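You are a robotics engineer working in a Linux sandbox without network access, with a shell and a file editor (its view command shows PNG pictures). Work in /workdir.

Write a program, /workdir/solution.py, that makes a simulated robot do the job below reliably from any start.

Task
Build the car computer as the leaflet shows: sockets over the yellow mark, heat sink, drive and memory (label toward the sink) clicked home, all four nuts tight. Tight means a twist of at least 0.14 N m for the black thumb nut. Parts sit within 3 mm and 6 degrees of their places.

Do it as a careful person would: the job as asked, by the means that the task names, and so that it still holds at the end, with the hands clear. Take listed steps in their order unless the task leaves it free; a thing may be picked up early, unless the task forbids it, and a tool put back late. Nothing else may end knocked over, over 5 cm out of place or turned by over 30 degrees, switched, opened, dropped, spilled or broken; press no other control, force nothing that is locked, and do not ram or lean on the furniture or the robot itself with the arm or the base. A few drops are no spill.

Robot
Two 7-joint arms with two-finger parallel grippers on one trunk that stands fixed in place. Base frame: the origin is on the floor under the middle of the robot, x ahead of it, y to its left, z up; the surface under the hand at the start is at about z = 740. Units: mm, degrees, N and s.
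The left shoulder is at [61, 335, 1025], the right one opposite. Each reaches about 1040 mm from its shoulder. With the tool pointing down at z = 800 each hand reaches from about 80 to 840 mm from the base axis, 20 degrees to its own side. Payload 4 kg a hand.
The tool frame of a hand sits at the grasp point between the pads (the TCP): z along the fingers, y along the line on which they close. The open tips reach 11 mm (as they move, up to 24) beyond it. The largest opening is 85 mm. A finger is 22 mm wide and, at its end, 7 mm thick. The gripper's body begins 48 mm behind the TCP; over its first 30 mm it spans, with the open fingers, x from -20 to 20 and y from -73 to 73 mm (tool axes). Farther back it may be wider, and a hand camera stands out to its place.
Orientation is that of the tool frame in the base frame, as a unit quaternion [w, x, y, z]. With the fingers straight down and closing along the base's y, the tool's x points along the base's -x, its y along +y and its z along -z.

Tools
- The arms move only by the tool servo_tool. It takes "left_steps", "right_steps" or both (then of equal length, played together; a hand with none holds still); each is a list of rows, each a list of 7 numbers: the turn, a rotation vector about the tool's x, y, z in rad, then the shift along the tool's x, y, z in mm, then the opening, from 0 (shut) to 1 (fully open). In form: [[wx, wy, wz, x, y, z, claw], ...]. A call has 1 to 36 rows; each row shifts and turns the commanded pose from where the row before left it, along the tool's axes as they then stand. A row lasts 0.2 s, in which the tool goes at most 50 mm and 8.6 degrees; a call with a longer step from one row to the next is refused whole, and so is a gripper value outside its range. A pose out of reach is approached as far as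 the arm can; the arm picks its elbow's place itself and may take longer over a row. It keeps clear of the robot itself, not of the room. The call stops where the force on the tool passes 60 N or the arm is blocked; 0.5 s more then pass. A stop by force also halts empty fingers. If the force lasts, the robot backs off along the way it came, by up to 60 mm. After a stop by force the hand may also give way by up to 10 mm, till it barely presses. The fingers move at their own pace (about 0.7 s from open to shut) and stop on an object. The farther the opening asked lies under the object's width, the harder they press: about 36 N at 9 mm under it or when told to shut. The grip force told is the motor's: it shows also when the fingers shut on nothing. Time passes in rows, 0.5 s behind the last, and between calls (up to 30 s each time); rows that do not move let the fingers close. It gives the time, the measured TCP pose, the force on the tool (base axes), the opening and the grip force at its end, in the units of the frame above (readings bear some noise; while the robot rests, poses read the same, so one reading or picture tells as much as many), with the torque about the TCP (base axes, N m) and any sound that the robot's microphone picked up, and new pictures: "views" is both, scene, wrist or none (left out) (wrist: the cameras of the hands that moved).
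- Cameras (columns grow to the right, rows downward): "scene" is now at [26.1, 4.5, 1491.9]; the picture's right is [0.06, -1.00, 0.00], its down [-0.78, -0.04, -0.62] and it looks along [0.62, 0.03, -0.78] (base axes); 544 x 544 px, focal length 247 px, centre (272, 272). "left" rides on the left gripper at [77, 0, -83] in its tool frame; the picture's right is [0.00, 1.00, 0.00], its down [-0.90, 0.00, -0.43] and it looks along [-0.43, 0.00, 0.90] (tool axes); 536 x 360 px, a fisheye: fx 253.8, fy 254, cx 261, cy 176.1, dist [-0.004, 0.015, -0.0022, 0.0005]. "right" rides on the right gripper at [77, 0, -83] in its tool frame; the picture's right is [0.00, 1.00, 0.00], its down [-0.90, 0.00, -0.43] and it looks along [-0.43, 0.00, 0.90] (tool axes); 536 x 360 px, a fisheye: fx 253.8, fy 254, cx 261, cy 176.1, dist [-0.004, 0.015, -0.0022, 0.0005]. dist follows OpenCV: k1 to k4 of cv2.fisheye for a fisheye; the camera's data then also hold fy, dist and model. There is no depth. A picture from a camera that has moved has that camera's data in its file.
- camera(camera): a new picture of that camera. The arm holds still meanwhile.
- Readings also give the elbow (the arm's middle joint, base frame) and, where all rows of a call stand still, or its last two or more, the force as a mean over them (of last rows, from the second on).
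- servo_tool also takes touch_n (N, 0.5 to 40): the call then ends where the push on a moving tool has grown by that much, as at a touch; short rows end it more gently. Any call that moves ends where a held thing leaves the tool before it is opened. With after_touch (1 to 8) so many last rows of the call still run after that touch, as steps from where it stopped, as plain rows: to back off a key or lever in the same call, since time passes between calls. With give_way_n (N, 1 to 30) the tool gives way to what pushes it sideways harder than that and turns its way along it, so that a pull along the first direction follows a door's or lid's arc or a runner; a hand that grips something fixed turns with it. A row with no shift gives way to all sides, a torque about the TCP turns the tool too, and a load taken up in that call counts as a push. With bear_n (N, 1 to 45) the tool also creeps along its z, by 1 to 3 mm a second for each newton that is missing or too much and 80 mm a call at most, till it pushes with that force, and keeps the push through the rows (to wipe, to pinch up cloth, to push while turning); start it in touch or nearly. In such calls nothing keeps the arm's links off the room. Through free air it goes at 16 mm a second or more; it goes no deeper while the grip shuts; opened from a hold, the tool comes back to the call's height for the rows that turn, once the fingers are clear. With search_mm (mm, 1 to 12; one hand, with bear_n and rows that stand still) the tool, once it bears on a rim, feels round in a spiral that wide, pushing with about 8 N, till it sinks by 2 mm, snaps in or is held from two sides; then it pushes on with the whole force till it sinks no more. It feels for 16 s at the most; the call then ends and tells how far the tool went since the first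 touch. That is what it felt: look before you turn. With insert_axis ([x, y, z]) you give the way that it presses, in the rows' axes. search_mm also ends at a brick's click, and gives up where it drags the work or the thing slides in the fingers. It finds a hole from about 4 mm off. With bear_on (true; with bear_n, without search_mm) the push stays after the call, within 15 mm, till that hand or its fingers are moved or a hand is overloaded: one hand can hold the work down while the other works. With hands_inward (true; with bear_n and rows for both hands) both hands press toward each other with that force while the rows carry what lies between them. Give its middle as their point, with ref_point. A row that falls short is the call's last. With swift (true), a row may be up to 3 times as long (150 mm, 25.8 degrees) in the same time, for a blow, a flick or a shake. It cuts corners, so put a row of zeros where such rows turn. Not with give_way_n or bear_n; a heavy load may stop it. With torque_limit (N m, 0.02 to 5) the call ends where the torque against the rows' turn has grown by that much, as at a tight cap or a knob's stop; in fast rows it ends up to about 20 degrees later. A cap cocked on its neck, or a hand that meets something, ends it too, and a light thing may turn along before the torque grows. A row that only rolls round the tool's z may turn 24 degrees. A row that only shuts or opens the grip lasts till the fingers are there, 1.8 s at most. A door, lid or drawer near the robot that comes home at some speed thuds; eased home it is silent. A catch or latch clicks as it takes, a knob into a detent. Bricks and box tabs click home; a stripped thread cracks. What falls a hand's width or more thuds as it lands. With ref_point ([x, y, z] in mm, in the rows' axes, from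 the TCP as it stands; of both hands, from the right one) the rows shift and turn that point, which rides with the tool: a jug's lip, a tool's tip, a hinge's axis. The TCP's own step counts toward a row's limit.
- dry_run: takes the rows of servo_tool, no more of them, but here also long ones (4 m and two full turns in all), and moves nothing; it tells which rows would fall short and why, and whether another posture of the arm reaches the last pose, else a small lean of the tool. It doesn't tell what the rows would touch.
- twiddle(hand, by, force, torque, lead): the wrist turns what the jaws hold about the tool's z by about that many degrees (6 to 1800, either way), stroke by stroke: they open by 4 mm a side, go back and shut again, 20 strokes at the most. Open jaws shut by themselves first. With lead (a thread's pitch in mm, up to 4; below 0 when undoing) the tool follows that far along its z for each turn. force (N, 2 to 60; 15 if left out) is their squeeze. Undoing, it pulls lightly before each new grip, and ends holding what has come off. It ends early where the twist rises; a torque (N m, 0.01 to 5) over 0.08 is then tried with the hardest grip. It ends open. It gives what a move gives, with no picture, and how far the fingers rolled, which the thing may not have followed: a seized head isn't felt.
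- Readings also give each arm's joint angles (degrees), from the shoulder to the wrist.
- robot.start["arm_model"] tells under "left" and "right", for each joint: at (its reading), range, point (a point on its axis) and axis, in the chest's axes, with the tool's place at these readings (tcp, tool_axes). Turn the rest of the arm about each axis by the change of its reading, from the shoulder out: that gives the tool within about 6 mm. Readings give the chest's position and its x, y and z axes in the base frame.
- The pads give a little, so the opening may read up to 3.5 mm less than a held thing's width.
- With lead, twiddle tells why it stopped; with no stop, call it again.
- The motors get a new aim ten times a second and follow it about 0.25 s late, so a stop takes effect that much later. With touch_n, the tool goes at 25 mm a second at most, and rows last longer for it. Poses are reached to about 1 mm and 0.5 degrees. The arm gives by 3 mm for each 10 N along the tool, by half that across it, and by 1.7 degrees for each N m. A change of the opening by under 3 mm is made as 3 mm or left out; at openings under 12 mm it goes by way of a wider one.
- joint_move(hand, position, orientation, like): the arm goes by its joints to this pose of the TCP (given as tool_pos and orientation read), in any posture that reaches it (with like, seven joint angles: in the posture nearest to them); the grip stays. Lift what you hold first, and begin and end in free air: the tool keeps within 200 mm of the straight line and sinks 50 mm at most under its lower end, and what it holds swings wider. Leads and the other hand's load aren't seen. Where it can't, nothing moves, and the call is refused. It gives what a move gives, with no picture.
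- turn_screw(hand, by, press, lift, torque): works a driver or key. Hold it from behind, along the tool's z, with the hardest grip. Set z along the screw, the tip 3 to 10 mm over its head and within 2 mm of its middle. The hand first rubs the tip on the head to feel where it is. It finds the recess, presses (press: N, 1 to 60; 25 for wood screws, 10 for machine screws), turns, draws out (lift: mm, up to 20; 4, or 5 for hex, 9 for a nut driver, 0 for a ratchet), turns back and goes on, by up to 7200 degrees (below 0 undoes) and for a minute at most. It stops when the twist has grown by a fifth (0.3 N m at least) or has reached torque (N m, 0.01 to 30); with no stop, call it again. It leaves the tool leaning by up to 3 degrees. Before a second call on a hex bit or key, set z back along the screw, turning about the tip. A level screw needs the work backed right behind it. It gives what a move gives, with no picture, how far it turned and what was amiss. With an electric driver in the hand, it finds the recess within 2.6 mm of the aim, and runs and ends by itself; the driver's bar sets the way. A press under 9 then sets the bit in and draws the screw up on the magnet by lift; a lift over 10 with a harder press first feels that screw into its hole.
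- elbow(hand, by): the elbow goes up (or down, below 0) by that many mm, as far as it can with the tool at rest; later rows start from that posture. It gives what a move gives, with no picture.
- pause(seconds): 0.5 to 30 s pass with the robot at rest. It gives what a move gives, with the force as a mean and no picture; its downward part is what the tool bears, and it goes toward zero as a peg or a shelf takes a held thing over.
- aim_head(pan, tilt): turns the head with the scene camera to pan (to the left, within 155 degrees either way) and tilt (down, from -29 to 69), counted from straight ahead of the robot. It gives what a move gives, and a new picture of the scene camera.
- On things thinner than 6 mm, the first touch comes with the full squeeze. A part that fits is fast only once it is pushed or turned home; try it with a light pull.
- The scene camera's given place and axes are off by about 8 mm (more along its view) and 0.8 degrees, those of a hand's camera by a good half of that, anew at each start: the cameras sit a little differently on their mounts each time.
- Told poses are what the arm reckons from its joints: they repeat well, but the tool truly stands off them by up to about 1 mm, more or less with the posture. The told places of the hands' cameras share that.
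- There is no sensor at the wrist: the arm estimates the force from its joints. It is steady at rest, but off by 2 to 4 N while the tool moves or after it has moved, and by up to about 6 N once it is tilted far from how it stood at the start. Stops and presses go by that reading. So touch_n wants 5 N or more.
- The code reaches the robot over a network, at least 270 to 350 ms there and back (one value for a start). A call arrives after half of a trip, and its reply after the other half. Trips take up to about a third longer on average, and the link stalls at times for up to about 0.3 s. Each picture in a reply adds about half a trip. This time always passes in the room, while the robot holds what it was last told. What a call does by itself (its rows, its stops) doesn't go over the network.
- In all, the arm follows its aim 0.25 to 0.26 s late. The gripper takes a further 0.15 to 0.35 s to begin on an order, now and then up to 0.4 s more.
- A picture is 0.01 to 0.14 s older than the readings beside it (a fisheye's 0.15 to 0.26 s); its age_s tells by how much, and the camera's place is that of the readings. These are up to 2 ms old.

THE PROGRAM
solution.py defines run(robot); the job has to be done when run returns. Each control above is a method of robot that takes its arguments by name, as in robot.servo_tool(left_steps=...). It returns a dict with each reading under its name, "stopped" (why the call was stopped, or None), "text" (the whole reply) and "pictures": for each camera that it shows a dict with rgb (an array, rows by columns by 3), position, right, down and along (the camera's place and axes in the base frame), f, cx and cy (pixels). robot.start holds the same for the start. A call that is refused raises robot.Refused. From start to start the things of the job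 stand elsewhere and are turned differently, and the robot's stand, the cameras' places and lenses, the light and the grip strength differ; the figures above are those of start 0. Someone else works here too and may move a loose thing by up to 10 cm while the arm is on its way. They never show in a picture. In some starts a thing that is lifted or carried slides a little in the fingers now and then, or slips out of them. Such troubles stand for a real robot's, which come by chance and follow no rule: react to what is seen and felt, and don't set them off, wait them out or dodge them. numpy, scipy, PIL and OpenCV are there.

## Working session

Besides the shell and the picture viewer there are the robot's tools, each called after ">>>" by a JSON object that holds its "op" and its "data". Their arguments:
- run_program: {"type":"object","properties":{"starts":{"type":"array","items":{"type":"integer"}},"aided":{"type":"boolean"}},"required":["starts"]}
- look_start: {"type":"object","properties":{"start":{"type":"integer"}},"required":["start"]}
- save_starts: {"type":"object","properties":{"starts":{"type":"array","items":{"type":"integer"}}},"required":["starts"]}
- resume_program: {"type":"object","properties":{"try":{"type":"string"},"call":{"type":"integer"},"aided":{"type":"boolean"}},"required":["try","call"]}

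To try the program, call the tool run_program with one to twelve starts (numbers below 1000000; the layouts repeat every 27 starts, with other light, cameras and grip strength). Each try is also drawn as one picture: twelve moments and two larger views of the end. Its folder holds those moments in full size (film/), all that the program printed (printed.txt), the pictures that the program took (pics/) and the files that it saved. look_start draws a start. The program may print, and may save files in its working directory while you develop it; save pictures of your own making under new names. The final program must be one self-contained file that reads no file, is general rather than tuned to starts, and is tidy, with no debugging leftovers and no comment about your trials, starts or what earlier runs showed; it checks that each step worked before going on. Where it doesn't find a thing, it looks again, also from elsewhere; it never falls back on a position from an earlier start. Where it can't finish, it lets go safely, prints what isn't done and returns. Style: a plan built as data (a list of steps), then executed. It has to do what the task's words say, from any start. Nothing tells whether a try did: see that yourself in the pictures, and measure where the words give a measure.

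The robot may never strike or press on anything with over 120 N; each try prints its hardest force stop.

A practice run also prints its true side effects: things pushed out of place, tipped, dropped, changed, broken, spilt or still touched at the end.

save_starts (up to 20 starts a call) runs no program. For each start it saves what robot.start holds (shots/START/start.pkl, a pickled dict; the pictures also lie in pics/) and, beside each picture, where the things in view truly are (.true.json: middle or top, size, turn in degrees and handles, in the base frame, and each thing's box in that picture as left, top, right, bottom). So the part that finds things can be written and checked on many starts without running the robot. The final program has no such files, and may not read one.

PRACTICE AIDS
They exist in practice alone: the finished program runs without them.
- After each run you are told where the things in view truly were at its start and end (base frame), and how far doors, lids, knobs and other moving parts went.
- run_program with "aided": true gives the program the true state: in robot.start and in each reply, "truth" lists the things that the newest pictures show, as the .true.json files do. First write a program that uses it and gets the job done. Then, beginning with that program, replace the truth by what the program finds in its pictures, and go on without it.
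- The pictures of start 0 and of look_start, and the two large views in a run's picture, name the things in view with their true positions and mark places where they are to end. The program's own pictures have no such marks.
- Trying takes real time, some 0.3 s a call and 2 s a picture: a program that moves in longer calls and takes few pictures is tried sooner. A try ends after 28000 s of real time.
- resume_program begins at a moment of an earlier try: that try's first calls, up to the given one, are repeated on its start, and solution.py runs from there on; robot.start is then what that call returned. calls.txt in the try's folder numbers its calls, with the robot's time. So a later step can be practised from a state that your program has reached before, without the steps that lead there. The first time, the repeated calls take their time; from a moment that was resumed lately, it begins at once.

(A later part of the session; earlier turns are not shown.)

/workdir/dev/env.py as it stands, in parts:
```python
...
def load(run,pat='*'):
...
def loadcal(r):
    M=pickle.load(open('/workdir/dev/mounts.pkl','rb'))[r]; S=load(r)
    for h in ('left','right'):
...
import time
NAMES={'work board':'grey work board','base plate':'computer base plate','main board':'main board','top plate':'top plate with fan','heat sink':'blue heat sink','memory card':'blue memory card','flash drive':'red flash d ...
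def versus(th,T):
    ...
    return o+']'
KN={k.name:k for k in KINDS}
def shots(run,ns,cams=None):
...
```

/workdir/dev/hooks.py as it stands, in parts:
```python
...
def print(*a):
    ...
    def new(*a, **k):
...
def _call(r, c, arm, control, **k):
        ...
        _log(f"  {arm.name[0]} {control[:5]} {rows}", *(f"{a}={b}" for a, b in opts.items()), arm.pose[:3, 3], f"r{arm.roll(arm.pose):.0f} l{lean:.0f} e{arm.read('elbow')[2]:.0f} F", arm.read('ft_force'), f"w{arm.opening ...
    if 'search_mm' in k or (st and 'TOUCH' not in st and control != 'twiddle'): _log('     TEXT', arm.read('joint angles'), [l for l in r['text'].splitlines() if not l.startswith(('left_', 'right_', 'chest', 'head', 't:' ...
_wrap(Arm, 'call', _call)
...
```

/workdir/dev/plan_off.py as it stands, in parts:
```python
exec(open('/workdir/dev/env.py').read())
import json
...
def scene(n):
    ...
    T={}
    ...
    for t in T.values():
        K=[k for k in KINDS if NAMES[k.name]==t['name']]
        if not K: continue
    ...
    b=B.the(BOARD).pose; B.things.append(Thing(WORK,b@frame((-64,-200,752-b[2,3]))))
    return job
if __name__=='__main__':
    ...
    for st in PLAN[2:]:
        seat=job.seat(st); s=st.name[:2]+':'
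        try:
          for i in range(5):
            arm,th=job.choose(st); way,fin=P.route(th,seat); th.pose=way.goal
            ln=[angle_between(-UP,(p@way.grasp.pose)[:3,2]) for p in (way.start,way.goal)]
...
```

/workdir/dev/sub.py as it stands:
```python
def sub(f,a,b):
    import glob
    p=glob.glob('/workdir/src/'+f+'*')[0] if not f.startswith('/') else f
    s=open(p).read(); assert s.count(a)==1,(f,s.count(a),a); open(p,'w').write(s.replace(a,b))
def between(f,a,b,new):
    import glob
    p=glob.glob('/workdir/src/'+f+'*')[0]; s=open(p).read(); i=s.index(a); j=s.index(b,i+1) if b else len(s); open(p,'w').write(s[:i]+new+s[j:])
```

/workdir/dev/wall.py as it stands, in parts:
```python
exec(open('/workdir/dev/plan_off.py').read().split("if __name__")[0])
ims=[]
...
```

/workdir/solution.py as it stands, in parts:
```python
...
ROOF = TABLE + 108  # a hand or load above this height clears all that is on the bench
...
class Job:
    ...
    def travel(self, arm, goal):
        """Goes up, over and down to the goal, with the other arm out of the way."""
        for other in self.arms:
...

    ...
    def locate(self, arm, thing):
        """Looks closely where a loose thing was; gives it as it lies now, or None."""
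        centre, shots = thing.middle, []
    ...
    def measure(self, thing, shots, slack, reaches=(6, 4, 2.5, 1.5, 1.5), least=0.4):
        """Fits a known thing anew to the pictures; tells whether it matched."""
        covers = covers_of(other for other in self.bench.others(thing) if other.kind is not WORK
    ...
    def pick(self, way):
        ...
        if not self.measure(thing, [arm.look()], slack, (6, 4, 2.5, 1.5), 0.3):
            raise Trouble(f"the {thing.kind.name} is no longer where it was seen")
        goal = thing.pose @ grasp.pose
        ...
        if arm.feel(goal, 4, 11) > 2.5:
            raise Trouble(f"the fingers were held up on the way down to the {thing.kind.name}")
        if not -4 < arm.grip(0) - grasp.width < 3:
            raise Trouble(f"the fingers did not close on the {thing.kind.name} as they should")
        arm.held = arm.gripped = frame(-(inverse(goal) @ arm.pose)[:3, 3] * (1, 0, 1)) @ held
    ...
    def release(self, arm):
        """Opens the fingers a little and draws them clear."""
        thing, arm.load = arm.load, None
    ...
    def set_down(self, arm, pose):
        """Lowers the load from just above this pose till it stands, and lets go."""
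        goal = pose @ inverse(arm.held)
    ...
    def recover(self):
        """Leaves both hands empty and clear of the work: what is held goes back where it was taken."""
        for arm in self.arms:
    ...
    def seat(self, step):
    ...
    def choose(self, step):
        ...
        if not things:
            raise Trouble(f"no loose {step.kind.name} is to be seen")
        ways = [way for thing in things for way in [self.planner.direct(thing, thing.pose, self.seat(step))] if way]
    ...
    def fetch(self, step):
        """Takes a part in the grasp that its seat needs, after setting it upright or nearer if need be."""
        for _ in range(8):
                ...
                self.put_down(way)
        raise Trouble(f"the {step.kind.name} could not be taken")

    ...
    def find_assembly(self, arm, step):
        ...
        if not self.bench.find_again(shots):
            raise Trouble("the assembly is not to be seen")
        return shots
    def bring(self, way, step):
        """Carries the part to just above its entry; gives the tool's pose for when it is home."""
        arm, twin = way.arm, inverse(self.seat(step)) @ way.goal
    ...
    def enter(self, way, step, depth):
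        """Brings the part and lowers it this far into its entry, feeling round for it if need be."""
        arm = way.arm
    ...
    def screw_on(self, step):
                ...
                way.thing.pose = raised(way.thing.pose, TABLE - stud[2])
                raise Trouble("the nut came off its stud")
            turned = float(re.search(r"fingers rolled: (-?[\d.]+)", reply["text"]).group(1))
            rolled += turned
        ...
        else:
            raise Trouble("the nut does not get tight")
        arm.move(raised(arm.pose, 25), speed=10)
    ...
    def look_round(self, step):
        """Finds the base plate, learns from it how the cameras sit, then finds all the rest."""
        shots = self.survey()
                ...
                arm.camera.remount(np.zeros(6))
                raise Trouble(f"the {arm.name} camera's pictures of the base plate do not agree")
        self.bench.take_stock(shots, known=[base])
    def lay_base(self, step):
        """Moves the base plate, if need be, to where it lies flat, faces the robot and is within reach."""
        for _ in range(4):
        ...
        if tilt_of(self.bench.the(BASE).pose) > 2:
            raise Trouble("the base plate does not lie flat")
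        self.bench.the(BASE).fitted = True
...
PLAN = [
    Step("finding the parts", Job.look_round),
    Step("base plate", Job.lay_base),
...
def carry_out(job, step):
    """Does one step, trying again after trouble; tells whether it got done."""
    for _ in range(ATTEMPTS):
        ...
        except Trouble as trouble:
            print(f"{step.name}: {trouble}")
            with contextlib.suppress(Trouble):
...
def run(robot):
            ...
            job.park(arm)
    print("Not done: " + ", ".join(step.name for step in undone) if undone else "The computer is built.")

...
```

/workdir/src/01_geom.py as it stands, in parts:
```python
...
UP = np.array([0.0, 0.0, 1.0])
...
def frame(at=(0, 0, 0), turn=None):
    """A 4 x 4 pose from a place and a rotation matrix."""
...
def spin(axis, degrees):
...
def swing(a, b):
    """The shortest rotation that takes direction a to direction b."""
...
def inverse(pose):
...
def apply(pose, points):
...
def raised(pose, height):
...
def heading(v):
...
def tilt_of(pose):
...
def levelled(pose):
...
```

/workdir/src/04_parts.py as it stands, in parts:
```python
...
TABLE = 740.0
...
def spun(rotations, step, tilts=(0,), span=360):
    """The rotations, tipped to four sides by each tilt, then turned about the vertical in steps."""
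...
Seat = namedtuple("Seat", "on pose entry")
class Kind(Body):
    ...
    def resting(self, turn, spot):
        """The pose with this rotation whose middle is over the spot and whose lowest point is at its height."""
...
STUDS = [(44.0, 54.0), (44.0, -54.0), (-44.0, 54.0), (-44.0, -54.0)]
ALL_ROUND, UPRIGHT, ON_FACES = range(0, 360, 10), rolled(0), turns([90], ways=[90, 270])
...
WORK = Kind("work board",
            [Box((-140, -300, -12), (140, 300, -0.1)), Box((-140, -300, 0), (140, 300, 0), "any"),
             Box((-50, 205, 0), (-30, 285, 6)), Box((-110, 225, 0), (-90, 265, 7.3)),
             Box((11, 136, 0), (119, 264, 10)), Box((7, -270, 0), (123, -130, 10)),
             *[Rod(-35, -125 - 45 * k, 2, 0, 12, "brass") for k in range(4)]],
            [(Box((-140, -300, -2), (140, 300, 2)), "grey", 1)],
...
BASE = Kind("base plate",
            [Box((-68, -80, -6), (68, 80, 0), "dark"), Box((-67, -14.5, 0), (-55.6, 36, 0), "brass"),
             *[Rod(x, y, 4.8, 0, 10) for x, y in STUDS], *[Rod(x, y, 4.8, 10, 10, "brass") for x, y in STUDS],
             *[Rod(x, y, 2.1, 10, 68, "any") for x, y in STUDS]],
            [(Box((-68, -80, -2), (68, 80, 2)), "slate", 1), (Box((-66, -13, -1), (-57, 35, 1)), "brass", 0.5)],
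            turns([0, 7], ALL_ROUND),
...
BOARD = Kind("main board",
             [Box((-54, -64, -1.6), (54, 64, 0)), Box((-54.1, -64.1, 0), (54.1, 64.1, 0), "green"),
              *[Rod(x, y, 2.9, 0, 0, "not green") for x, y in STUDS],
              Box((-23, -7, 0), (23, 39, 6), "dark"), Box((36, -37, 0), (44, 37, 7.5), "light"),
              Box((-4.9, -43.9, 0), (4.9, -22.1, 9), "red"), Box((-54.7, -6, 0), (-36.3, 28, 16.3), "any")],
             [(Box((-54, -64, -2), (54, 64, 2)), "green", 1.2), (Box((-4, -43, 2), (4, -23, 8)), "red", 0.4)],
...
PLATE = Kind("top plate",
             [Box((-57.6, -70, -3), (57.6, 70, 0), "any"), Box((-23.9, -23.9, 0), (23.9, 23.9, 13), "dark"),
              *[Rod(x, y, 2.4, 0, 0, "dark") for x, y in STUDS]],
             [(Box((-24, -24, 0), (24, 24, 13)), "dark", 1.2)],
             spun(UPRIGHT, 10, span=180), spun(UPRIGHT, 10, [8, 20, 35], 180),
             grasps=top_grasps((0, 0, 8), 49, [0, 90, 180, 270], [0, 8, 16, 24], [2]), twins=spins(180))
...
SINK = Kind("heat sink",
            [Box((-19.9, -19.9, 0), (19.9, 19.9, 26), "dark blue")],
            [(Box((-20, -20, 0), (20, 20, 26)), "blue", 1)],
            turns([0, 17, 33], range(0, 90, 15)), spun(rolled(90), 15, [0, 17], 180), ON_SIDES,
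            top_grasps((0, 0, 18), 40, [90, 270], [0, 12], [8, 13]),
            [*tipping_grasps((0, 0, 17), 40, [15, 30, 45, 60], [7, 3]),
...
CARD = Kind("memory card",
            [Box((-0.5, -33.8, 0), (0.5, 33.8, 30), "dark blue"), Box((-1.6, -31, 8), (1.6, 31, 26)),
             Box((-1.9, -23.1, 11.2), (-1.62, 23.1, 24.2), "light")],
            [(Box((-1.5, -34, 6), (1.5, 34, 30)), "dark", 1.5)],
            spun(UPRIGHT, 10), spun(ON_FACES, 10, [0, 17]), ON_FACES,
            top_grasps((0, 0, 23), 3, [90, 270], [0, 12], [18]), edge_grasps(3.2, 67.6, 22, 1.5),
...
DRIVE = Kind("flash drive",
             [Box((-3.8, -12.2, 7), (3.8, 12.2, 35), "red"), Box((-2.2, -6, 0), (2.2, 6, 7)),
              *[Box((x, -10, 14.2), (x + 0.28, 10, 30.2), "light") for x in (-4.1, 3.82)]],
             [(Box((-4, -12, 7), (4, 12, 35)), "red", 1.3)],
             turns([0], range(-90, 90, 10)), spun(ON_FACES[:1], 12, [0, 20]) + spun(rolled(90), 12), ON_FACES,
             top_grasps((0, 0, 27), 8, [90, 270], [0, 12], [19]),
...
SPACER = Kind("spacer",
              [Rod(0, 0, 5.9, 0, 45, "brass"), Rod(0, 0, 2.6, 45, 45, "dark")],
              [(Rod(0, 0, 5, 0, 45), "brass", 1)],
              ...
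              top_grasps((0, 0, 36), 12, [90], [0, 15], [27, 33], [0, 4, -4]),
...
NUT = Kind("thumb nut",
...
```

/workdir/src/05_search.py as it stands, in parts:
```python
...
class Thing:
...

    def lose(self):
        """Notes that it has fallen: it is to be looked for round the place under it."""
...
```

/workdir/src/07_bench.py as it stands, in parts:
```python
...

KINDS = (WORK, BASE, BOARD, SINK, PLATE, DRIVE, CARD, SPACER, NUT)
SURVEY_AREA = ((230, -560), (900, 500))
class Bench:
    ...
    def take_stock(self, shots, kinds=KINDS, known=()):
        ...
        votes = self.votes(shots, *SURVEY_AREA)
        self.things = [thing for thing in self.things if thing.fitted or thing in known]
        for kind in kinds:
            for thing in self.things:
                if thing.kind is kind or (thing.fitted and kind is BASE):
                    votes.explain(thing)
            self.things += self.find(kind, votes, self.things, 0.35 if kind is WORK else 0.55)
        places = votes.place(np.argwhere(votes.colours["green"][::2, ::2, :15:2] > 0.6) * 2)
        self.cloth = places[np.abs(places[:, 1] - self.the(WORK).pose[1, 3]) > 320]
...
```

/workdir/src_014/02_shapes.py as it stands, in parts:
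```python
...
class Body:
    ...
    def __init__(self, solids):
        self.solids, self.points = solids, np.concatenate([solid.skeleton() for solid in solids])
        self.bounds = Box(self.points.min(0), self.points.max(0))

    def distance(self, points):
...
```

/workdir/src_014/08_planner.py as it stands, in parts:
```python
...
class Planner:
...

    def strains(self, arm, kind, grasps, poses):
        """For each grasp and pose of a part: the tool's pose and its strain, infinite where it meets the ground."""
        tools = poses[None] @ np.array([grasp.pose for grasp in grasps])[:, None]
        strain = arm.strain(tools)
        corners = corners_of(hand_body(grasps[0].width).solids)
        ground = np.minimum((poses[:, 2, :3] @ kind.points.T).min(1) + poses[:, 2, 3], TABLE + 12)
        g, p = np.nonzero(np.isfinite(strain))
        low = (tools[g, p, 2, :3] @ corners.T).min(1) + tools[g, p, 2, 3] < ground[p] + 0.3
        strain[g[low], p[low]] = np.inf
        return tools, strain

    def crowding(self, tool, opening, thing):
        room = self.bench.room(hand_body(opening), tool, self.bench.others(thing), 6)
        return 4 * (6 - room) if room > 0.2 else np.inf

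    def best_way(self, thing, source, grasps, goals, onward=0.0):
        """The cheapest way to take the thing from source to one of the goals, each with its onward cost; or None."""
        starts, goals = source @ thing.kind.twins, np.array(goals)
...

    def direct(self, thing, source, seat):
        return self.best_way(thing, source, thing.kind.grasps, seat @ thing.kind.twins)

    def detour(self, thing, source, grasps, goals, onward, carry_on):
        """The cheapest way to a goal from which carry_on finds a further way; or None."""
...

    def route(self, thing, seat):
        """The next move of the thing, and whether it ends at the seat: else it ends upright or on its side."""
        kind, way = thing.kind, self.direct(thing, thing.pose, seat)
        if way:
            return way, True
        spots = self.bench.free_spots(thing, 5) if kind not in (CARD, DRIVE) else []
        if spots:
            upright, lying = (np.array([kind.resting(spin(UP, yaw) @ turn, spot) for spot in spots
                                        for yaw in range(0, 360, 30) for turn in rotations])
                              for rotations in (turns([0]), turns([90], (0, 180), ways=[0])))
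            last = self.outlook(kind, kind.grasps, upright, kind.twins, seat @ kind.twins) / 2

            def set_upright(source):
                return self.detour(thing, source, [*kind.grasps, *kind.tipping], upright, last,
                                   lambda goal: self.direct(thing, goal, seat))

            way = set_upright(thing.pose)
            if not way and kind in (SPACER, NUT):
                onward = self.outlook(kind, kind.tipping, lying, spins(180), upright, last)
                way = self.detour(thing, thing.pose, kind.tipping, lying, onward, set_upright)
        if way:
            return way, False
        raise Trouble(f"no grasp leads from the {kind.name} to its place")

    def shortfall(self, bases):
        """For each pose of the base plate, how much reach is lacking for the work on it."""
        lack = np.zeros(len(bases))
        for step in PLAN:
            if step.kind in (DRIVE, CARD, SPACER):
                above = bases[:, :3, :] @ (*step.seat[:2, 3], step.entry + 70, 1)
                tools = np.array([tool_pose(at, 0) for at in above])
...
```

```bash
cd /workdir; cat > /tmp/ed.py <<'E'
import sys; sys.path.insert(0,'/workdir/dev')
from sub import *
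sub('07','KINDS = (WORK, BASE,','KINDS = (BASE,')
sub('07','''        self.things = [thing for thing in self.things if thing.fitted or thing in known]
        for kind in kinds:
            for thing in self.things:
                if thing.kind is kind or (thing.fitted and kind is BASE):
                    votes.explain(thing)
            self.things += self.find(kind, votes, self.things, 0.35 if kind is WORK else 0.55)
''','''        work = self.find(WORK, votes, [], 0.35) or self.loose(WORK)
        self.things = work + [thing for thing in self.things if thing.fitted or thing in known]
        for thing in self.things:
            votes.explain(thing)
        for kind in kinds:
            self.things += self.find(kind, votes, self.things, 0.55)
''')
between('08','    def strains(','    def best_way','''    def strains(self, arm, kind, grasps, poses):
        """For each grasp and pose of a part: the tool's pose and its strain, infinite where it meets the ground."""
        tools = poses[None] @ np.array([grasp.pose for grasp in grasps])[:, None]
        strain = arm.strain(tools)
        ground = np.minimum((poses[:, 2, :3] @ kind.points.T).min(1) + poses[:, 2, 3], TABLE + 12)
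        for grasp, row, tool in zip(grasps, strain, tools):
            p = np.flatnonzero(np.isfinite(row))
            lowest = (tool[p, 2, :3] @ hand_body(grasp.width).corners.T).min(1) + tool[p, 2, 3]
            row[p[lowest < ground[p] - 0.1]] = np.inf
        return tools, strain

    def crowding(self, tool, opening, thing):
        """What the nearness of other things to the hand costs; it is lifted by what heights may be off."""
        room = self.bench.room(hand_body(opening), raised(tool, 1.5), self.bench.others(thing), 6)
        return 4 * (6 - room) if room > 0.2 else np.inf

''')
between('08','    def direct(','    def detour','''    def direct(self, thing, source, seat):
        return self.best_way(thing, source, thing.kind.grasps, self.bench.place(seat) @ thing.kind.twins)

''')
between('08','    def route(','    def shortfall','''    def route(self, thing, seat):
        """The next move of the thing, and whether it ends at the seat: else it ends upright or on its side."""
        kind, way = thing.kind, self.direct(thing, thing.pose, seat)
        if way:
            return way, True
        spots = self.bench.free_spots(thing, 5)
        upright, lying = (np.array([kind.resting(turn, spot) for spot in spots for turn in spun(rotations, 30)])
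                          for rotations in (UPRIGHT, kind.sides))
        if kind.holder:
            upright = np.array([self.bench.place(kind.holder)])
        if len(upright):
            last = self.outlook(kind, kind.grasps, upright, kind.twins, self.bench.place(seat) @ kind.twins) / 2

            def set_upright(source):
                return self.detour(thing, source, [*kind.grasps, *kind.tipping], upright, last,
                                   lambda goal: self.direct(thing, goal, seat))

            way = set_upright(thing.pose)
            if not way and len(lying):
                onward = self.outlook(kind, kind.tipping, lying, kind.twins[abs(kind.twins[:, 0, 0]) > 0.999],
                                      upright, last)
                way = self.detour(thing, thing.pose, kind.tipping, lying, onward, set_upright)
        if way:
            return way, False
        raise Trouble(f"no grasp leads from the {kind.name} to its place")

''')
sub('08','(*step.seat[:2, 3], step.entry + 70, 1)','(*step.seat.pose[:2, 3], step.seat.entry + 70, 1)')
sub('02','''        self.bounds = Box(self.points.min(0), self.points.max(0))
''','''        self.corners, self.bounds = corners_of(solids), Box(self.points.min(0), self.points.max(0))
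''')
E
python3 /tmp/ed.py
cat > src/09_job.py <<'E'
# ---------------------------------------------------------------- doing the work

NUT_TORQUE, THREAD_PITCH = 0.25, 0.7

# Views as (yaw from the wrist's middle, pitch, roll).
CLOSE_VIEWS = ((-40, -4, 0), (40, -4, 0))
FURTHER_VIEWS = ((-105, -15, 0), (0, 12, 0), (105, -15, 0))
CALIBRATION_VIEWS = ((130, -15, 0), (70, -10, 0), (30, 0, 20), (0, 0, 0), (-30, 0, -20), (-70, -10, 0), (-130, -15, 0))


class Job:
    def __init__(self, robot):
        readings = dict(robot.start)
        self.arms = [Arm(robot, name, readings) for name in ("left", "right")]
        self.bench = Bench()
        self.planner = Planner(self.bench, self.arms)
        self.attempt = 0  # how often the present step has been tried before
        self.origin = None  # where the thing last taken lay
        self.rolled = 0.0  # how far the present nut has been turned

    # ---- getting about and looking

    def travel(self, arm, goal):
        """Goes up, over and down to the goal, with the other arm out of the way."""
        for other in self.arms:
            if other is not arm:
                self.park(other)
        try:
            self.hop(arm, goal)
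        except Blocked:
            arm.shunned.append(goal)
            raise

    def hop(self, arm, goal):
        ends = (arm.pose, goal)
        height = max(pose[2, 3] + ROOF - arm.lowest(pose) for pose in ends)
        vias = [arm.within_reach(raised(pose, height - pose[2, 3])) for pose in ends if pose[2, 3] < height - 4]
        arm.fly(*vias, goal, speed=30 if arm.load else 45)

    def park(self, arm):
        place = (430, 360 * arm.side, 1000)
        if math.dist(arm.pose[:3, 3], place) > 20:
            self.hop(arm, tool_pose(place, 180))

    def nearest_arm(self, point):
        return min(self.arms, key=lambda arm: math.dist(arm.shoulder, point))

    def view(self, arm, target, angles, distance):
        """A picture of the target from as near as is safe, leaning as the reach and the walls ask."""
        bearing = heading(target - arm.shoulder)
        yaw = bearing + 180 + angles[0] + 12 * (0, 1, -1)[self.attempt % 3]
        if not arm.load:
            arm.claw = 85.0
        for aside, lean in itertools.product((0, 12, 24, 36), range(0, 41, 8)):
            over = frame(target, spin((1, 0, 0), -aside) @ spin(spin(UP, bearing)[:, 1], -lean)) @ frame(-target)
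            for far in range(distance, 400, 5):
                tool = over @ view_pose(target, far, yaw, *angles[1:])
                if arm.spare(tool) > 20 and arm.off_walls(tool) and arm.lowest(tool) > ROOF:
                    self.travel(arm, tool)
                    arm.play([arm.aim])
                    return arm.look()
        raise Blocked(f"the {arm.name} camera cannot get a view")

    def views(self, arm, targets, angles, distance=185):
        """Pictures of each target from each angle, leaving out those that the arm cannot get to."""
        shots = []
        for target, angle in itertools.product(targets, angles):
            with contextlib.suppress(Blocked):
                shots.append(self.view(arm, np.array(target, float), angle, distance))
        return shots

    def survey(self):
        shots, places = [], ((420, 300), (570, 300), (720, 300), (720, 80), (570, 80), (420, 80))
        for arm in self.arms:
            own = self.views(arm, [(x, arm.side * y, TABLE) for x, y in places], [(0, 8, 0)], 280)
            if own:
                arm.camera.balance(own)
            shots += own
        return shots

    def locate(self, arm, thing):
        """Looks closely where a loose thing was; gives it as it lies now, or None."""
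        centre, shots = thing.middle, []
        for angles, radius in ((CLOSE_VIEWS, 60), (FURTHER_VIEWS, 130)):
            shots += self.views(arm, [centre], angles)
            if angles is CLOSE_VIEWS and not thing.match:
                continue
            seen = self.bench.refresh(shots, centre, radius, thing.kind)
            near = min(seen, key=lambda new: math.dist(new.middle, centre), default=None)
            if near and math.dist(near.middle, centre) < 40 and (lies_flat(near.pose) or angles is FURTHER_VIEWS):
                return near
        return None

    def measure(self, thing, shots, slack, reaches=(6, 4, 2.5, 1.5, 1.5), least=0.4):
        """Fits a known thing anew to the pictures; tells whether it matched."""
        covers = covers_of(other for other in self.bench.others(thing) if other.kind is not WORK
                           and math.dist(other.middle, thing.middle) < 130)
        guess = levelled(thing.pose) if thing.fitted else thing.pose
        pose, share = fit(thing.kind.solids, guess, shots, slack, reaches, covers)
        if share > least:
            self.bench.update(thing, pose)
        return share > least

    def find_assembly(self, arm, seat):
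        """Measures the thing that has this seat; looks round for it if it has gone."""
        thing, shots = self.bench.the(seat.on), []
        for angles in (CLOSE_VIEWS, FURTHER_VIEWS):
            shots += self.views(arm, [thing.middle], angles, 200)
            if shots and self.measure(thing, shots, (4, 4, 0.5, 0.3, 0.3, 4), (9, 6, 4, 2.5, 1.5, 1.5)):
                return shots
        if not shots or not self.bench.find_again(shots):
            raise Trouble("the assembly is not to be seen")
        return shots

    def sits(self, arm, step, proud):
        """Whether new pictures show a part in the step's seat, at most this far above it."""
        shots = self.find_assembly(arm, step.seat)
        for angles in ((), FURTHER_VIEWS):
            shots += self.views(arm, [apply(self.bench.place(step.seat), step.kind.middle)], angles)
            height = self.bench.height_in(step.kind, step.seat, shots)
            if height is not None and -3.5 < height < proud:
                return True
        return False

    # ---- taking and letting go

    def pick(self, way):
        arm, thing, grasp = way.arm, way.thing, way.grasp
        thing.pose, held = way.start, inverse(grasp.pose)
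        depth = tip_reach(grasp.width) - apply(held, thing.kind.points)[:, 2].min()
        arm.claw = float(grasp.width + SLACK_OPEN)
        self.travel(arm, arm.within_reach(backed(thing.pose @ grasp.pose, depth + 12)))
        edge_on = thing.kind is CARD and tilt_of(thing.pose) < 10
        slack, least = ((0.3, 0.1, 0.1, 0.1, 0.1, 0.3), 0.1) if edge_on else ((2, 2, 0.3, 0.3, 0.3, 2), 0.3)
        arm.shunned.append(thing.pose @ grasp.pose)  # unless it goes well
        if not self.measure(thing, [arm.look()], slack, (6, 4, 2.5, 1.5), least):
            raise Trouble(f"the {thing.kind.name} is no longer where it was seen")
        goal = thing.pose @ grasp.pose
        arm.settle(backed(goal, depth + 3))
        if arm.feel(raised(goal, -grasp.dip), 4, 11) > 2.5 + grasp.dip:
            raise Trouble(f"the fingers were held up on the way down to the {thing.kind.name}")
        arm.width = arm.grip(0)
        if not -min(4, grasp.width / 2) < arm.width - grasp.width < 3:
            raise Trouble(f"the fingers did not close on the {thing.kind.name} as they should")
        arm.held = arm.gripped = frame(-(inverse(goal) @ arm.pose)[:3, 3] * (1, 0, 1)) @ held
        arm.load, self.origin = thing, thing.pose
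        arm.shunned.pop()
        arm.move(raised(arm.aim, 14), speed=4)

    def check_hold(self, way, shot):
        """Measures how the part sits in the fingers, unless they hide most of it."""
        arm, kind = way.arm, way.thing.kind
        if kind in (CARD, DRIVE):
            return
        pivot = shot.tool @ inverse(way.grasp.pose) @ way.grasp.pinch
        guess = shot.tool @ arm.gripped
        pose, share = fit(kind.solids, guess, [shot], (0.4, 0.2, 2, 0.3, 0.6, 0.4), (5, 3, 1.5, 1.5), pivot=pivot)
        if share > 0.3:
            arm.held, arm.load.pose = inverse(shot.tool) @ pose, pose

    def release(self, arm):
        """Opens the fingers a little and draws them clear."""
        thing, arm.load = arm.load, None
        depth = tip_reach(arm.opening) - apply(arm.held, thing.kind.points)[:, 2].min()
        arm.grip(arm.opening + SLACK_RELEASE)
        arm.move(arm.within_reach(backed(arm.pose, depth + 8)), speed=10)

    def set_down(self, arm, pose):
        """Lowers the load from just above this pose till it stands, and lets go."""
        goal = pose @ inverse(arm.held)
        arm.settle(raised(goal, 9))
        arm.feel(raised(goal, -1), 2)
        self.release(arm)

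    def put_down(self, way):
        arm, holder = way.arm, way.thing.kind.holder
        if holder and tilt_of(way.goal) < 5:
            return self.slide_on(way, holder)
        self.travel(arm, raised(way.goal @ inverse(arm.held), 20))
        self.check_hold(way, arm.look())
        self.set_down(arm, way.goal)

    def recover(self):
        """Leaves both hands empty and clear of the work: what is held goes back where it was taken."""
        for arm in self.arms:
            if arm.load:
                with contextlib.suppress(Trouble):
                    self.hop(arm, raised(self.origin @ inverse(arm.held), 20))
                    self.set_down(arm, self.origin)
            if arm.load:
                arm.feel(raised(arm.aim, TABLE - arm.lowest(arm.aim)), 4)
                self.release(arm)
            if arm.lowest(arm.pose) < ROOF - 5:
                arm.grip(max(arm.claw, arm.opening + SLACK_RELEASE * (arm.claw < 1)))
                arm.move(arm.within_reach(backed(arm.pose, 40)), speed=10)

    def choose(self, step):
        """The loose part to take next, and the arm for it: first one that fell or is in the way, else the easiest."""
        if not self.bench.loose(step.kind):
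            self.bench.take_stock(self.survey())
        things, base = self.bench.loose(step.kind), self.bench.the(BASE)
        if not things:
            raise Trouble(f"no loose {step.kind.name} is to be seen")
        things = [thing for thing in things if not thing.match or base.covers(thing.middle)] or things
        ways = [self.planner.direct(thing, thing.pose, step.seat) for thing in things if thing.match]
        if any(ways):
            way = min(filter(None, ways), key=lambda way: way.cost - 20 * way.thing.match)
            return way.arm, way.thing
        thing = max(things, key=lambda thing: thing.pose[2, 2] + thing.match)
        return self.nearest_arm(thing.middle), thing

    def fetch(self, step):
        """Takes a part in the grasp that its seat needs, after setting it upright or nearer if need be."""
        for _ in range(8):
            thing = self.locate(*self.choose(step))
            if thing:
                way, final = self.planner.route(thing, step.seat)
                self.pick(way)
                if final:
                    return way
                self.put_down(way)
        raise Trouble(f"the {step.kind.name} could not be taken")

    # ---- putting a part in

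    def bring(self, way, seat):
        """Carries the part to just above its entry; gives the tool's pose for when it is home."""
        arm, on, twin = way.arm, self.bench.the(seat.on), inverse(self.bench.place(seat)) @ way.goal

        def home():
            return self.bench.place(seat) @ twin @ inverse(arm.held)

        for _ in range(3):
            self.travel(arm, arm.within_reach(raised(home(), max(ROOF - arm.lowest(home()), seat.entry + 6))))
            shot = arm.look()
            self.check_hold(way, shot)
            if self.measure(on, [shot], (2, 2, 0.3, 0.15, 0.15, 1.5), least=0.3):
                break
            self.find_assembly(arm, seat)
        else:
            raise Trouble(f"the place for the {way.thing.kind.name} is not to be seen")
        arm.move(raised(home(), seat.entry + 6), speed=12)
        shot = arm.look()
        self.check_hold(way, shot)
        self.measure(on, [shot], (0.7, 0.7, 0.2, 0.1, 0.1, 0.5), (3, 2, 1.5), 0.3)
        arm.settle(raised(home(), seat.entry + 3))
        return home()

    def enter(self, way, seat, depth):
        """Brings the part and lowers it this far into its entry, feeling round for it if need be."""
        arm = way.arm
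        for _ in range(2):
            home = self.bring(way, seat)
            arm.clicked = False
            arm.feel(raised(home, max(seat.entry - 7, -2)), 1.5)
            for search in ({}, {"search_mm": 3}):
                if arm.pose[2, 3] - home[2, 3] > seat.entry - depth and not arm.clicked:
                    arm.press(10, **search)
            if arm.pose[2, 3] - home[2, 3] < seat.entry - depth or arm.clicked:
                return home
            way = way._replace(goal=home @ arm.held)
        raise Trouble(f"the {way.thing.kind.name} would not go in")

    def slide_on(self, way, seat):
        """Lowers a part over the studs, or into its holder."""
        arm, home = way.arm, self.enter(way, seat, 3.2)
        arm.feel(raised(arm.aim, home[2, 3] - 0.5 - arm.aim[2, 3]), 4)
        for search in ({}, {"search_mm": 2}):
            if arm.pose[2, 3] - home[2, 3] > 4:
                arm.press(8, **search)
        if arm.pose[2, 3] - home[2, 3] > 4 and way.thing.kind is not SPACER:
            raise Trouble(f"the {way.thing.kind.name} sticks on the studs")
        self.release(arm)

    def plug_in(self, way, seat):
        """Sets a part in its socket and pushes it, harder each time, till it clicks."""
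        arm = way.arm
        self.enter(way, seat, {SINK: -1.5, DRIVE: 3, CARD: 1.5}[way.thing.kind])
        for force in (20, 28, 36, 45):
            if not arm.clicked:
                arm.press(force)
        self.release(arm)

    def set_on(self, way, seat):
        """Sets a nut on the start of its thread."""
        arm, home = way.arm, self.enter(way, seat, 2)
        arm.press(5)
        if arm.pose[2, 3] - home[2, 3] < 1.2:
            raise Trouble("the nut went past its stud")
        arm.load, self.rolled = None, 0.0
        arm.grip(arm.opening + SLACK_RELEASE)

    # ---- making it fast

    def inspect(self, arm, step):
        if not self.sits(arm, step, 2.8):
            raise Trouble(f"the {step.kind.name} does not sit in its place")

    def stand_over(self, arm, point, opening):
        """Brings the fingers, straight down, to just above a point of the assembly."""
        arm.claw = opening
        tool = tool_pose(point, heading(point - arm.shoulder) + 180)
        self.travel(arm, arm.within_reach(raised(tool, 25)))
        arm.settle(raised(tool, 8))
        return tool

    def push_home(self, arm, step):
        """Presses on top of a part with shut fingers till it clicks, unless it has."""
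        if arm.clicked:
            return
        top = apply(self.bench.place(step.seat), (0, 0, step.kind.bounds.high[2] + tip_reach(0)))
        tool = self.stand_over(arm, top + 3 * UP, 0.0)
        arm.feel(raised(tool, -5), 2)
        for force in (25, 35, 45, 45):
            if not arm.clicked:
                arm.press(force)
        arm.move(raised(tool, 15), speed=5)
        if not arm.clicked:
            raise Trouble(f"the {step.kind.name} did not click")

    def tighten(self, arm, step):
        """Turns a nut down till it is tight."""
        home = apply(self.bench.place(step.seat), NUT.grasps[0].pose[:3, 3])
        if math.dist(arm.pose[:3, 3], home) > 12:
            self.stand_over(arm, home + 10 * UP, 22.0 + SLACK_OPEN)
        for _ in range(8):
            height = max(4.2 - THREAD_PITCH * self.rolled / 360, 0)
            arm.settle(frame(home + height * UP, swing(arm.pose[:3, 2], -UP) @ arm.pose[:3, :3]))
            reply = arm.call("twiddle", hand=arm.name, by=900, lead=THREAD_PITCH, torque=NUT_TORQUE)
            arm.claw = arm.opening
            turned = float(re.search(r"fingers rolled: (-?[\d.]+)", reply["text"]).group(1))
            self.rolled += turned
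            if arm.opening < 20:
                raise Trouble("the nut came off its stud")
            if "torque" in (reply["stopped"] or "") and turned < 45:
                break
        else:
            raise Trouble("the nut does not get tight")
        arm.move(raised(arm.pose, 25), speed=10)
        if self.rolled < 1500:
            self.inspect(arm, step)

    # ---- the steps

    def look_round(self, step):
        """Finds the base plate, learns from it how the cameras sit, then finds all the rest."""
        shots = self.survey()
        self.bench.take_stock(shots, [BASE])
        base = self.bench.the(BASE)
        for arm in self.arms:
            arm.walls = self.bench.walls()
        for arm in reversed(self.arms):
            views = self.views(arm, [base.middle], CALIBRATION_VIEWS, 210)
            if len(views) < 4:
                raise Trouble(f"the {arm.name} camera cannot see the base plate from enough sides")
            (base.pose,), share = calibrate([(BASE.solids, base.pose)], views)
            if share < 0.55:
                arm.camera.remount(np.zeros(6))
                raise Trouble(f"the {arm.name} camera's pictures of the base plate do not agree")
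        self.bench.refresh(views, base.middle, 20, BASE)
        self.bench.take_stock(shots, known=self.bench.loose(BASE))

    def lay_base(self, step):
        """Moves the base plate, if need be, to where it lies flat, faces the robot and is within reach."""
        for _ in range(4):
            if not self.bench.loose(BASE):
                self.bench.take_stock(self.survey())
            base = self.bench.the(BASE)
            ways = (self.planner.best_way(base, base.pose, BASE.grasps, [site]) for site in self.planner.sites())
            way = next(filter(None, itertools.islice(ways, 25)), None)
            if way is None:
                break
            try:
                self.pick(way)
                way.arm.move(*self.planner.low_path(way), speed=10, turn=4)
                self.set_down(way.arm, way.goal)
            finally:
                self.recover()
                self.locate(way.arm, base)
        base = self.bench.the(BASE)
        if tilt_of(base.pose) > 2:
            raise Trouble("the base plate does not lie flat")
        base.fitted = True

    def install(self, step):
        """Puts a part in its seat, unless an earlier attempt has left one there, and makes it fast."""
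        arm = self.nearest_arm(self.bench.place(step.seat)[:3, 3])
        if self.attempt:
            self.bench.upset.add(step.kind)
        if self.attempt and self.sits(arm, step, 6):
            arm.clicked = False
        else:
            way = self.fetch(step)
            arm = way.arm
            step.put_in(self, way, step.seat)
        step.make_fast(self, arm, step)
        self.bench.count_in(step.kind, step.seat)


Step = namedtuple("Step", "name action kind seat put_in make_fast", defaults=(None,) * 4)
SLIDING, CLICKING, SCREWING = (Job.slide_on, Job.inspect), (Job.plug_in, Job.push_home), (Job.set_on, Job.tighten)
PLAN = [
    Step("finding the parts", Job.look_round),
    Step("base plate", Job.lay_base),
    Step("main board", Job.install, BOARD, Seat(BASE, frame((0, 0, 11.6)), 58), *SLIDING),
    Step("heat sink", Job.install, SINK, Seat(BOARD, frame((0, 16, 3)), 3), *CLICKING),
    Step("drive", Job.install, DRIVE, Seat(BOARD, frame((0, -33, 2)), 7), *CLICKING),
    Step("memory", Job.install, CARD, Seat(BOARD, frame((40, 0, 1)), 6.5), *CLICKING),
    *[Step(f"spacer {number}", Job.install, SPACER, Seat(BASE, frame((*stud, 11.6)), 56.4), *SLIDING)
      for number, stud in enumerate(STUDS, 1)],
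    Step("top plate", Job.install, PLATE, Seat(BASE, frame((0, 0, 59.6)), 11.4), *SLIDING),
    *[Step(f"nut {number}", Job.install, NUT, Seat(PLATE, frame((*stud, 0)), 8.4), *SCREWING)
      for number, stud in enumerate(STUDS, 1)],
]
ATTEMPTS = 6


def carry_out(job, step):
    """Does one step, trying again after trouble; tells whether it got done."""
    for job.attempt in range(ATTEMPTS):
        try:
            step.action(job, step)
            return True
        except Trouble as trouble:
            print(f"{step.name}: {trouble}")
            with contextlib.suppress(Trouble):
                job.recover()
    return False


def run(robot):
    job = Job(robot)
    undone = list(itertools.dropwhile(lambda step: carry_out(job, step), PLAN))
    for arm in job.arms:
        with contextlib.suppress(Trouble):
            job.park(arm)
    print("Not done: " + ", ".join(step.name for step in undone) if undone else "The computer is built.")
E
cat > /tmp/ed.py <<'E'
import sys; sys.path.insert(0,'/workdir/dev')
from sub import *
sub('05','''    def lose(self):''','''    def covers(self, point):
        """Whether the point is over or under the thing."""
        return (np.abs(apply(inverse(self.pose), point))[:2] < self.kind.bounds.high[:2]).all()

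    def lose(self):''')
sub('/workdir/dev/env.py',"KN={k.name:k for k in KINDS}","KN={k.name:k for k in (WORK,*KINDS)}")
sub('/workdir/dev/plan_off.py',"for k in KINDS if","for k in KN.values() if")
sub('/workdir/dev/plan_off.py',"seat=job.seat(st);","seat=B.place(st.seat);")
sub('/workdir/dev/plan_off.py',"P.route(th,seat)","P.route(th,st.seat)")
sub('/workdir/dev/plan_off.py',"    return job","    for a in job.arms: a.walls=B.walls()\n    return job")
E
python3 /tmp/ed.py; sed -i 's/z=t\[.foot_top_z.\]\[0\]/z=t["foot_top_z"][0]/' dev/plan_off.py; (python3 dev/plan_off.py $(seq 0 13) > /tmp/p1.txt 2>&1 &  python3 dev/plan_off.py $(seq 14 26) > /tmp/p2.txt 2>&1; wait); cat /tmp/p1.txt /tmp/p2.txt | cut -c1-260
```

```text
0: base [638.  22.] y0 lack 4 ma:L1 he:L3 dr:L4 me:L21 sp:L2 sp:R9 sp:L0 sp:R0 to:R7 nu:L7 nu:R10 nu:R3 nu:R0 1s
1: base [678. -69.] y118 lack 53 -> [647.   8. 758.] l9 h20 lack 6 ma:L22(12,12) he:L3 dr:L9 me:L26 sp:L7 sp:R8 sp:R0 sp:R0 to:R16(8,8) nu:R4>L7 nu:R9 nu:R1 nu:R108(30,60)>L62(30,60)>R0 4s
2: base [594.  17.] y-1 lack 0 ma:L1 he:L14(36,0) dr:L4 me:L15 sp:L2 sp:R1 sp:L0 sp:R0 to:R1 nu:L0 nu:R0 nu:R0 nu:R1 1s
3: base [588.  22.] y0 lack 0 ma:L1 he:L8(20,0) dr:L4 me:L15 sp:L2 sp:R1 sp:L0 sp:R65(30,60)>R0 to:R1 nu:R15 nu:R0 nu:R3 nu:R4 1s
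4: base [648. -83.] y-1 lack 51 -> [453.  40. 746.] r1 h60 lack 0 ma:L11 he:L2 dr:L4 me:L14 sp:R0 sp:R1 sp:R0 sp:R0 to:R1 nu:L0 nu:R0 nu:L1 nu:R41(16,30)>R0 2s
5: base [588.  22.] y0 lack 0 ma:L1 he:L6(14,0) dr:L4 me:L15 sp:L2 sp:R1 sp:L0 sp:R0 to:R1 nu:L0 nu:R0 nu:R3 nu:R111(60,30)>L62(30,60)>L1 6s
6: base [588.  22.] y0 lack 0 ma:L1 he:L8(21,0) dr:L4 me:L15 sp:L2 sp:R2 sp:L0 sp:R0 to:R1 nu:L5 nu:R0 nu:R5 nu:R16 3s
7: base [588.  22.] y0 lack 0 ma:L1 he:L2 dr:L4 me:L15 sp:L2 sp:R1 sp:R0 sp:R0 to:R1 nu:L1 nu:R0 nu:R1 nu:R6 1s
8: base [588.  22.] y0 lack 0 ma:L1 he:L3 dr:L4 me:L15 sp:L2 sp:R1 sp:L0 sp:R0 to:R1 nu:L0 nu:R0 nu:R0 nu:R72(30,60)>R0 1s
9: base [588.  22.] y0 lack 0 ma:L1 he:L7(18,0) dr:L4 me:L15 sp:L2 sp:R2 sp:L0 sp:R63(30,60)>R0 to:R1 nu:L0 nu:R0 nu:R5 nu:R5 2s
10: base [676.  26.] y83 lack 44 -> [638.  12. 758.] l3 h20 lack 0 ma:L12(6,6) he:L2 dr:L5 me:L23 sp:L3 sp:R7 sp:L0 sp:R0 to:R17(8,8) nu:L4 nu:R9 nu:R21 nu:R108(60,30)>L62(30,60)>R0 4s
11: base [638. -28.] y0 lack 17 -> [638.   2. 758.] l0 h20 lack 3 ma:L1 he:L2 dr:L8 me:L25 sp:L5 sp:R6 sp:R0 sp:R0 to:R2 nu:L5 nu:R7 nu:L1 nu:R2 1s
12: base [638.  22.] y0 lack 4 ma:L1 he:L1 dr:L4 me:L22 sp:L2 sp:R9 sp:L0 sp:R0 to:R7 nu:L3 nu:R10 nu:L1 nu:R2 1s
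13: base [638.  22.] y0 lack 4 ma:L1 he:L8(17,0) dr:L4 me:L22 sp:L2 sp:R9 sp:R1 sp:R60(30,60)>R0 to:R7 nu:L2 nu:R10 nu:R3 nu:R0 1s
14: base [640. -28.] y0 lack 19 -> [620. -18. 758.] r0 h20 lack 0 ma:L1 he:R8(21,0) dr:L6 me:L23 sp:L2 sp:R2 sp:R0 sp:R0 to:R1 nu:L3 nu:R0 nu:R0 nu:R23 2s
15: base [588.  22.] y0 lack 0 ma:L1 he:L12(6,30)>L1 dr:L4 me:L15 sp:L2 sp:R1 sp:L0 sp:R0 to:R1 nu:L0 nu:R0 nu:R0 nu:R2 1s
16: base [596.  12.] y0 lack 0 ma:L1 he:L2 dr:L4 me:L15 sp:L2 sp:R2 sp:L0 sp:R0 to:R1 nu:R15 nu:R0 nu:R0 nu:R0 1s
17: base [688.  22.] y0 lack 48 -> [638.  12. 758.] l4 h20 lack 0 ma:L12(6,6) he:L2 dr:L6 me:L23 sp:L3 sp:R8 sp:L1 sp:R62(30,60)>R0 to:R17(8,8) nu:L4 nu:R8 nu:R1 nu:R6 1s
18: base [588.  22.] y0 lack 0 ma:L1 he:R10(23,0) dr:L4 me:L15 sp:L2 sp:R1 sp:L0 sp:R0 to:R1 nu:L6 nu:R0 nu:R1 nu:R4 1s
19: base [599.   8.] y178 lack 0 -> [598.  12. 758.] l11 h20 lack 0 ma:L1 he:L1 dr:L4 me:L15 sp:L2 sp:R2 sp:L0 sp:R0 to:R1 nu:L0 nu:R2 nu:R9 nu:R14 4s
20: base [459.  31.] y7 lack 0 -> [528.  32. 758.] r3 h20 lack 0 ma:L1 he:L12 dr:L4 me:L15 sp:R1 sp:L1 sp:L0 sp:R0 to:R2 nu:R0 nu:R0 nu:R1 nu:R93(30,60)>L0 1s
21: base [594.  13.] y1 lack 0 ma:L1 he:R17 dr:L4 me:L15 sp:L2 sp:R2 sp:R0 sp:R69>L58(30,60)>R0 to:R1 nu:L0 nu:R0 nu:R0 nu:L1 2s
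22: base [638. -28.] y0 lack 16 -> [628. -18. 758.] l0 h20 lack 3 ma:L1 he:L2 dr:L8 me:L25 sp:L4 sp:R2 sp:R0 sp:R60(30,60)>R0 to:R1 nu:L5 nu:R0 nu:R0 nu:R0 1s
23: base [688. -78.] y0 lack 83 -> [488.   2. 746.] r1 h60 lack 0 ma:L21(6,6) he:L2 dr:L4 me:L14 sp:R1 sp:R1 sp:R0 sp:R0 to:R14(8,8) nu:R0 nu:R0 nu:L0 nu:L108(30,60)>R63(30,60)>R0 4s
24: base [588.  22.] y0 lack 0 ma:L1 he:L2 dr:L4 me:L15 sp:L2 sp:R1 sp:L0 sp:R0 to:R1 nu:L0 nu:R0 nu:R0 nu:R16 1s
25: base [607. -83.] y-109 lack 0 -> [598. -68. 758.] r3 h20 lack 1 ma:L4 he:R1 dr:L9 me:L24 sp:R1 sp:R2 sp:R0 sp:R0 to:R1 nu:R0 nu:R0 nu:R0 nu:R108(30,60)>R76(45,45)>R0 2s
26: base [638. -28.] y0 lack 17 -> [638.   2. 758.] l0 h20 lack 2 ma:L1 he:R6(14,0) dr:L7 me:L25 sp:L5 sp:R6 sp:R0 sp:R57(30,60)>R0 to:R2 nu:L6 nu:R7 nu:R0 nu:R2 1s
```

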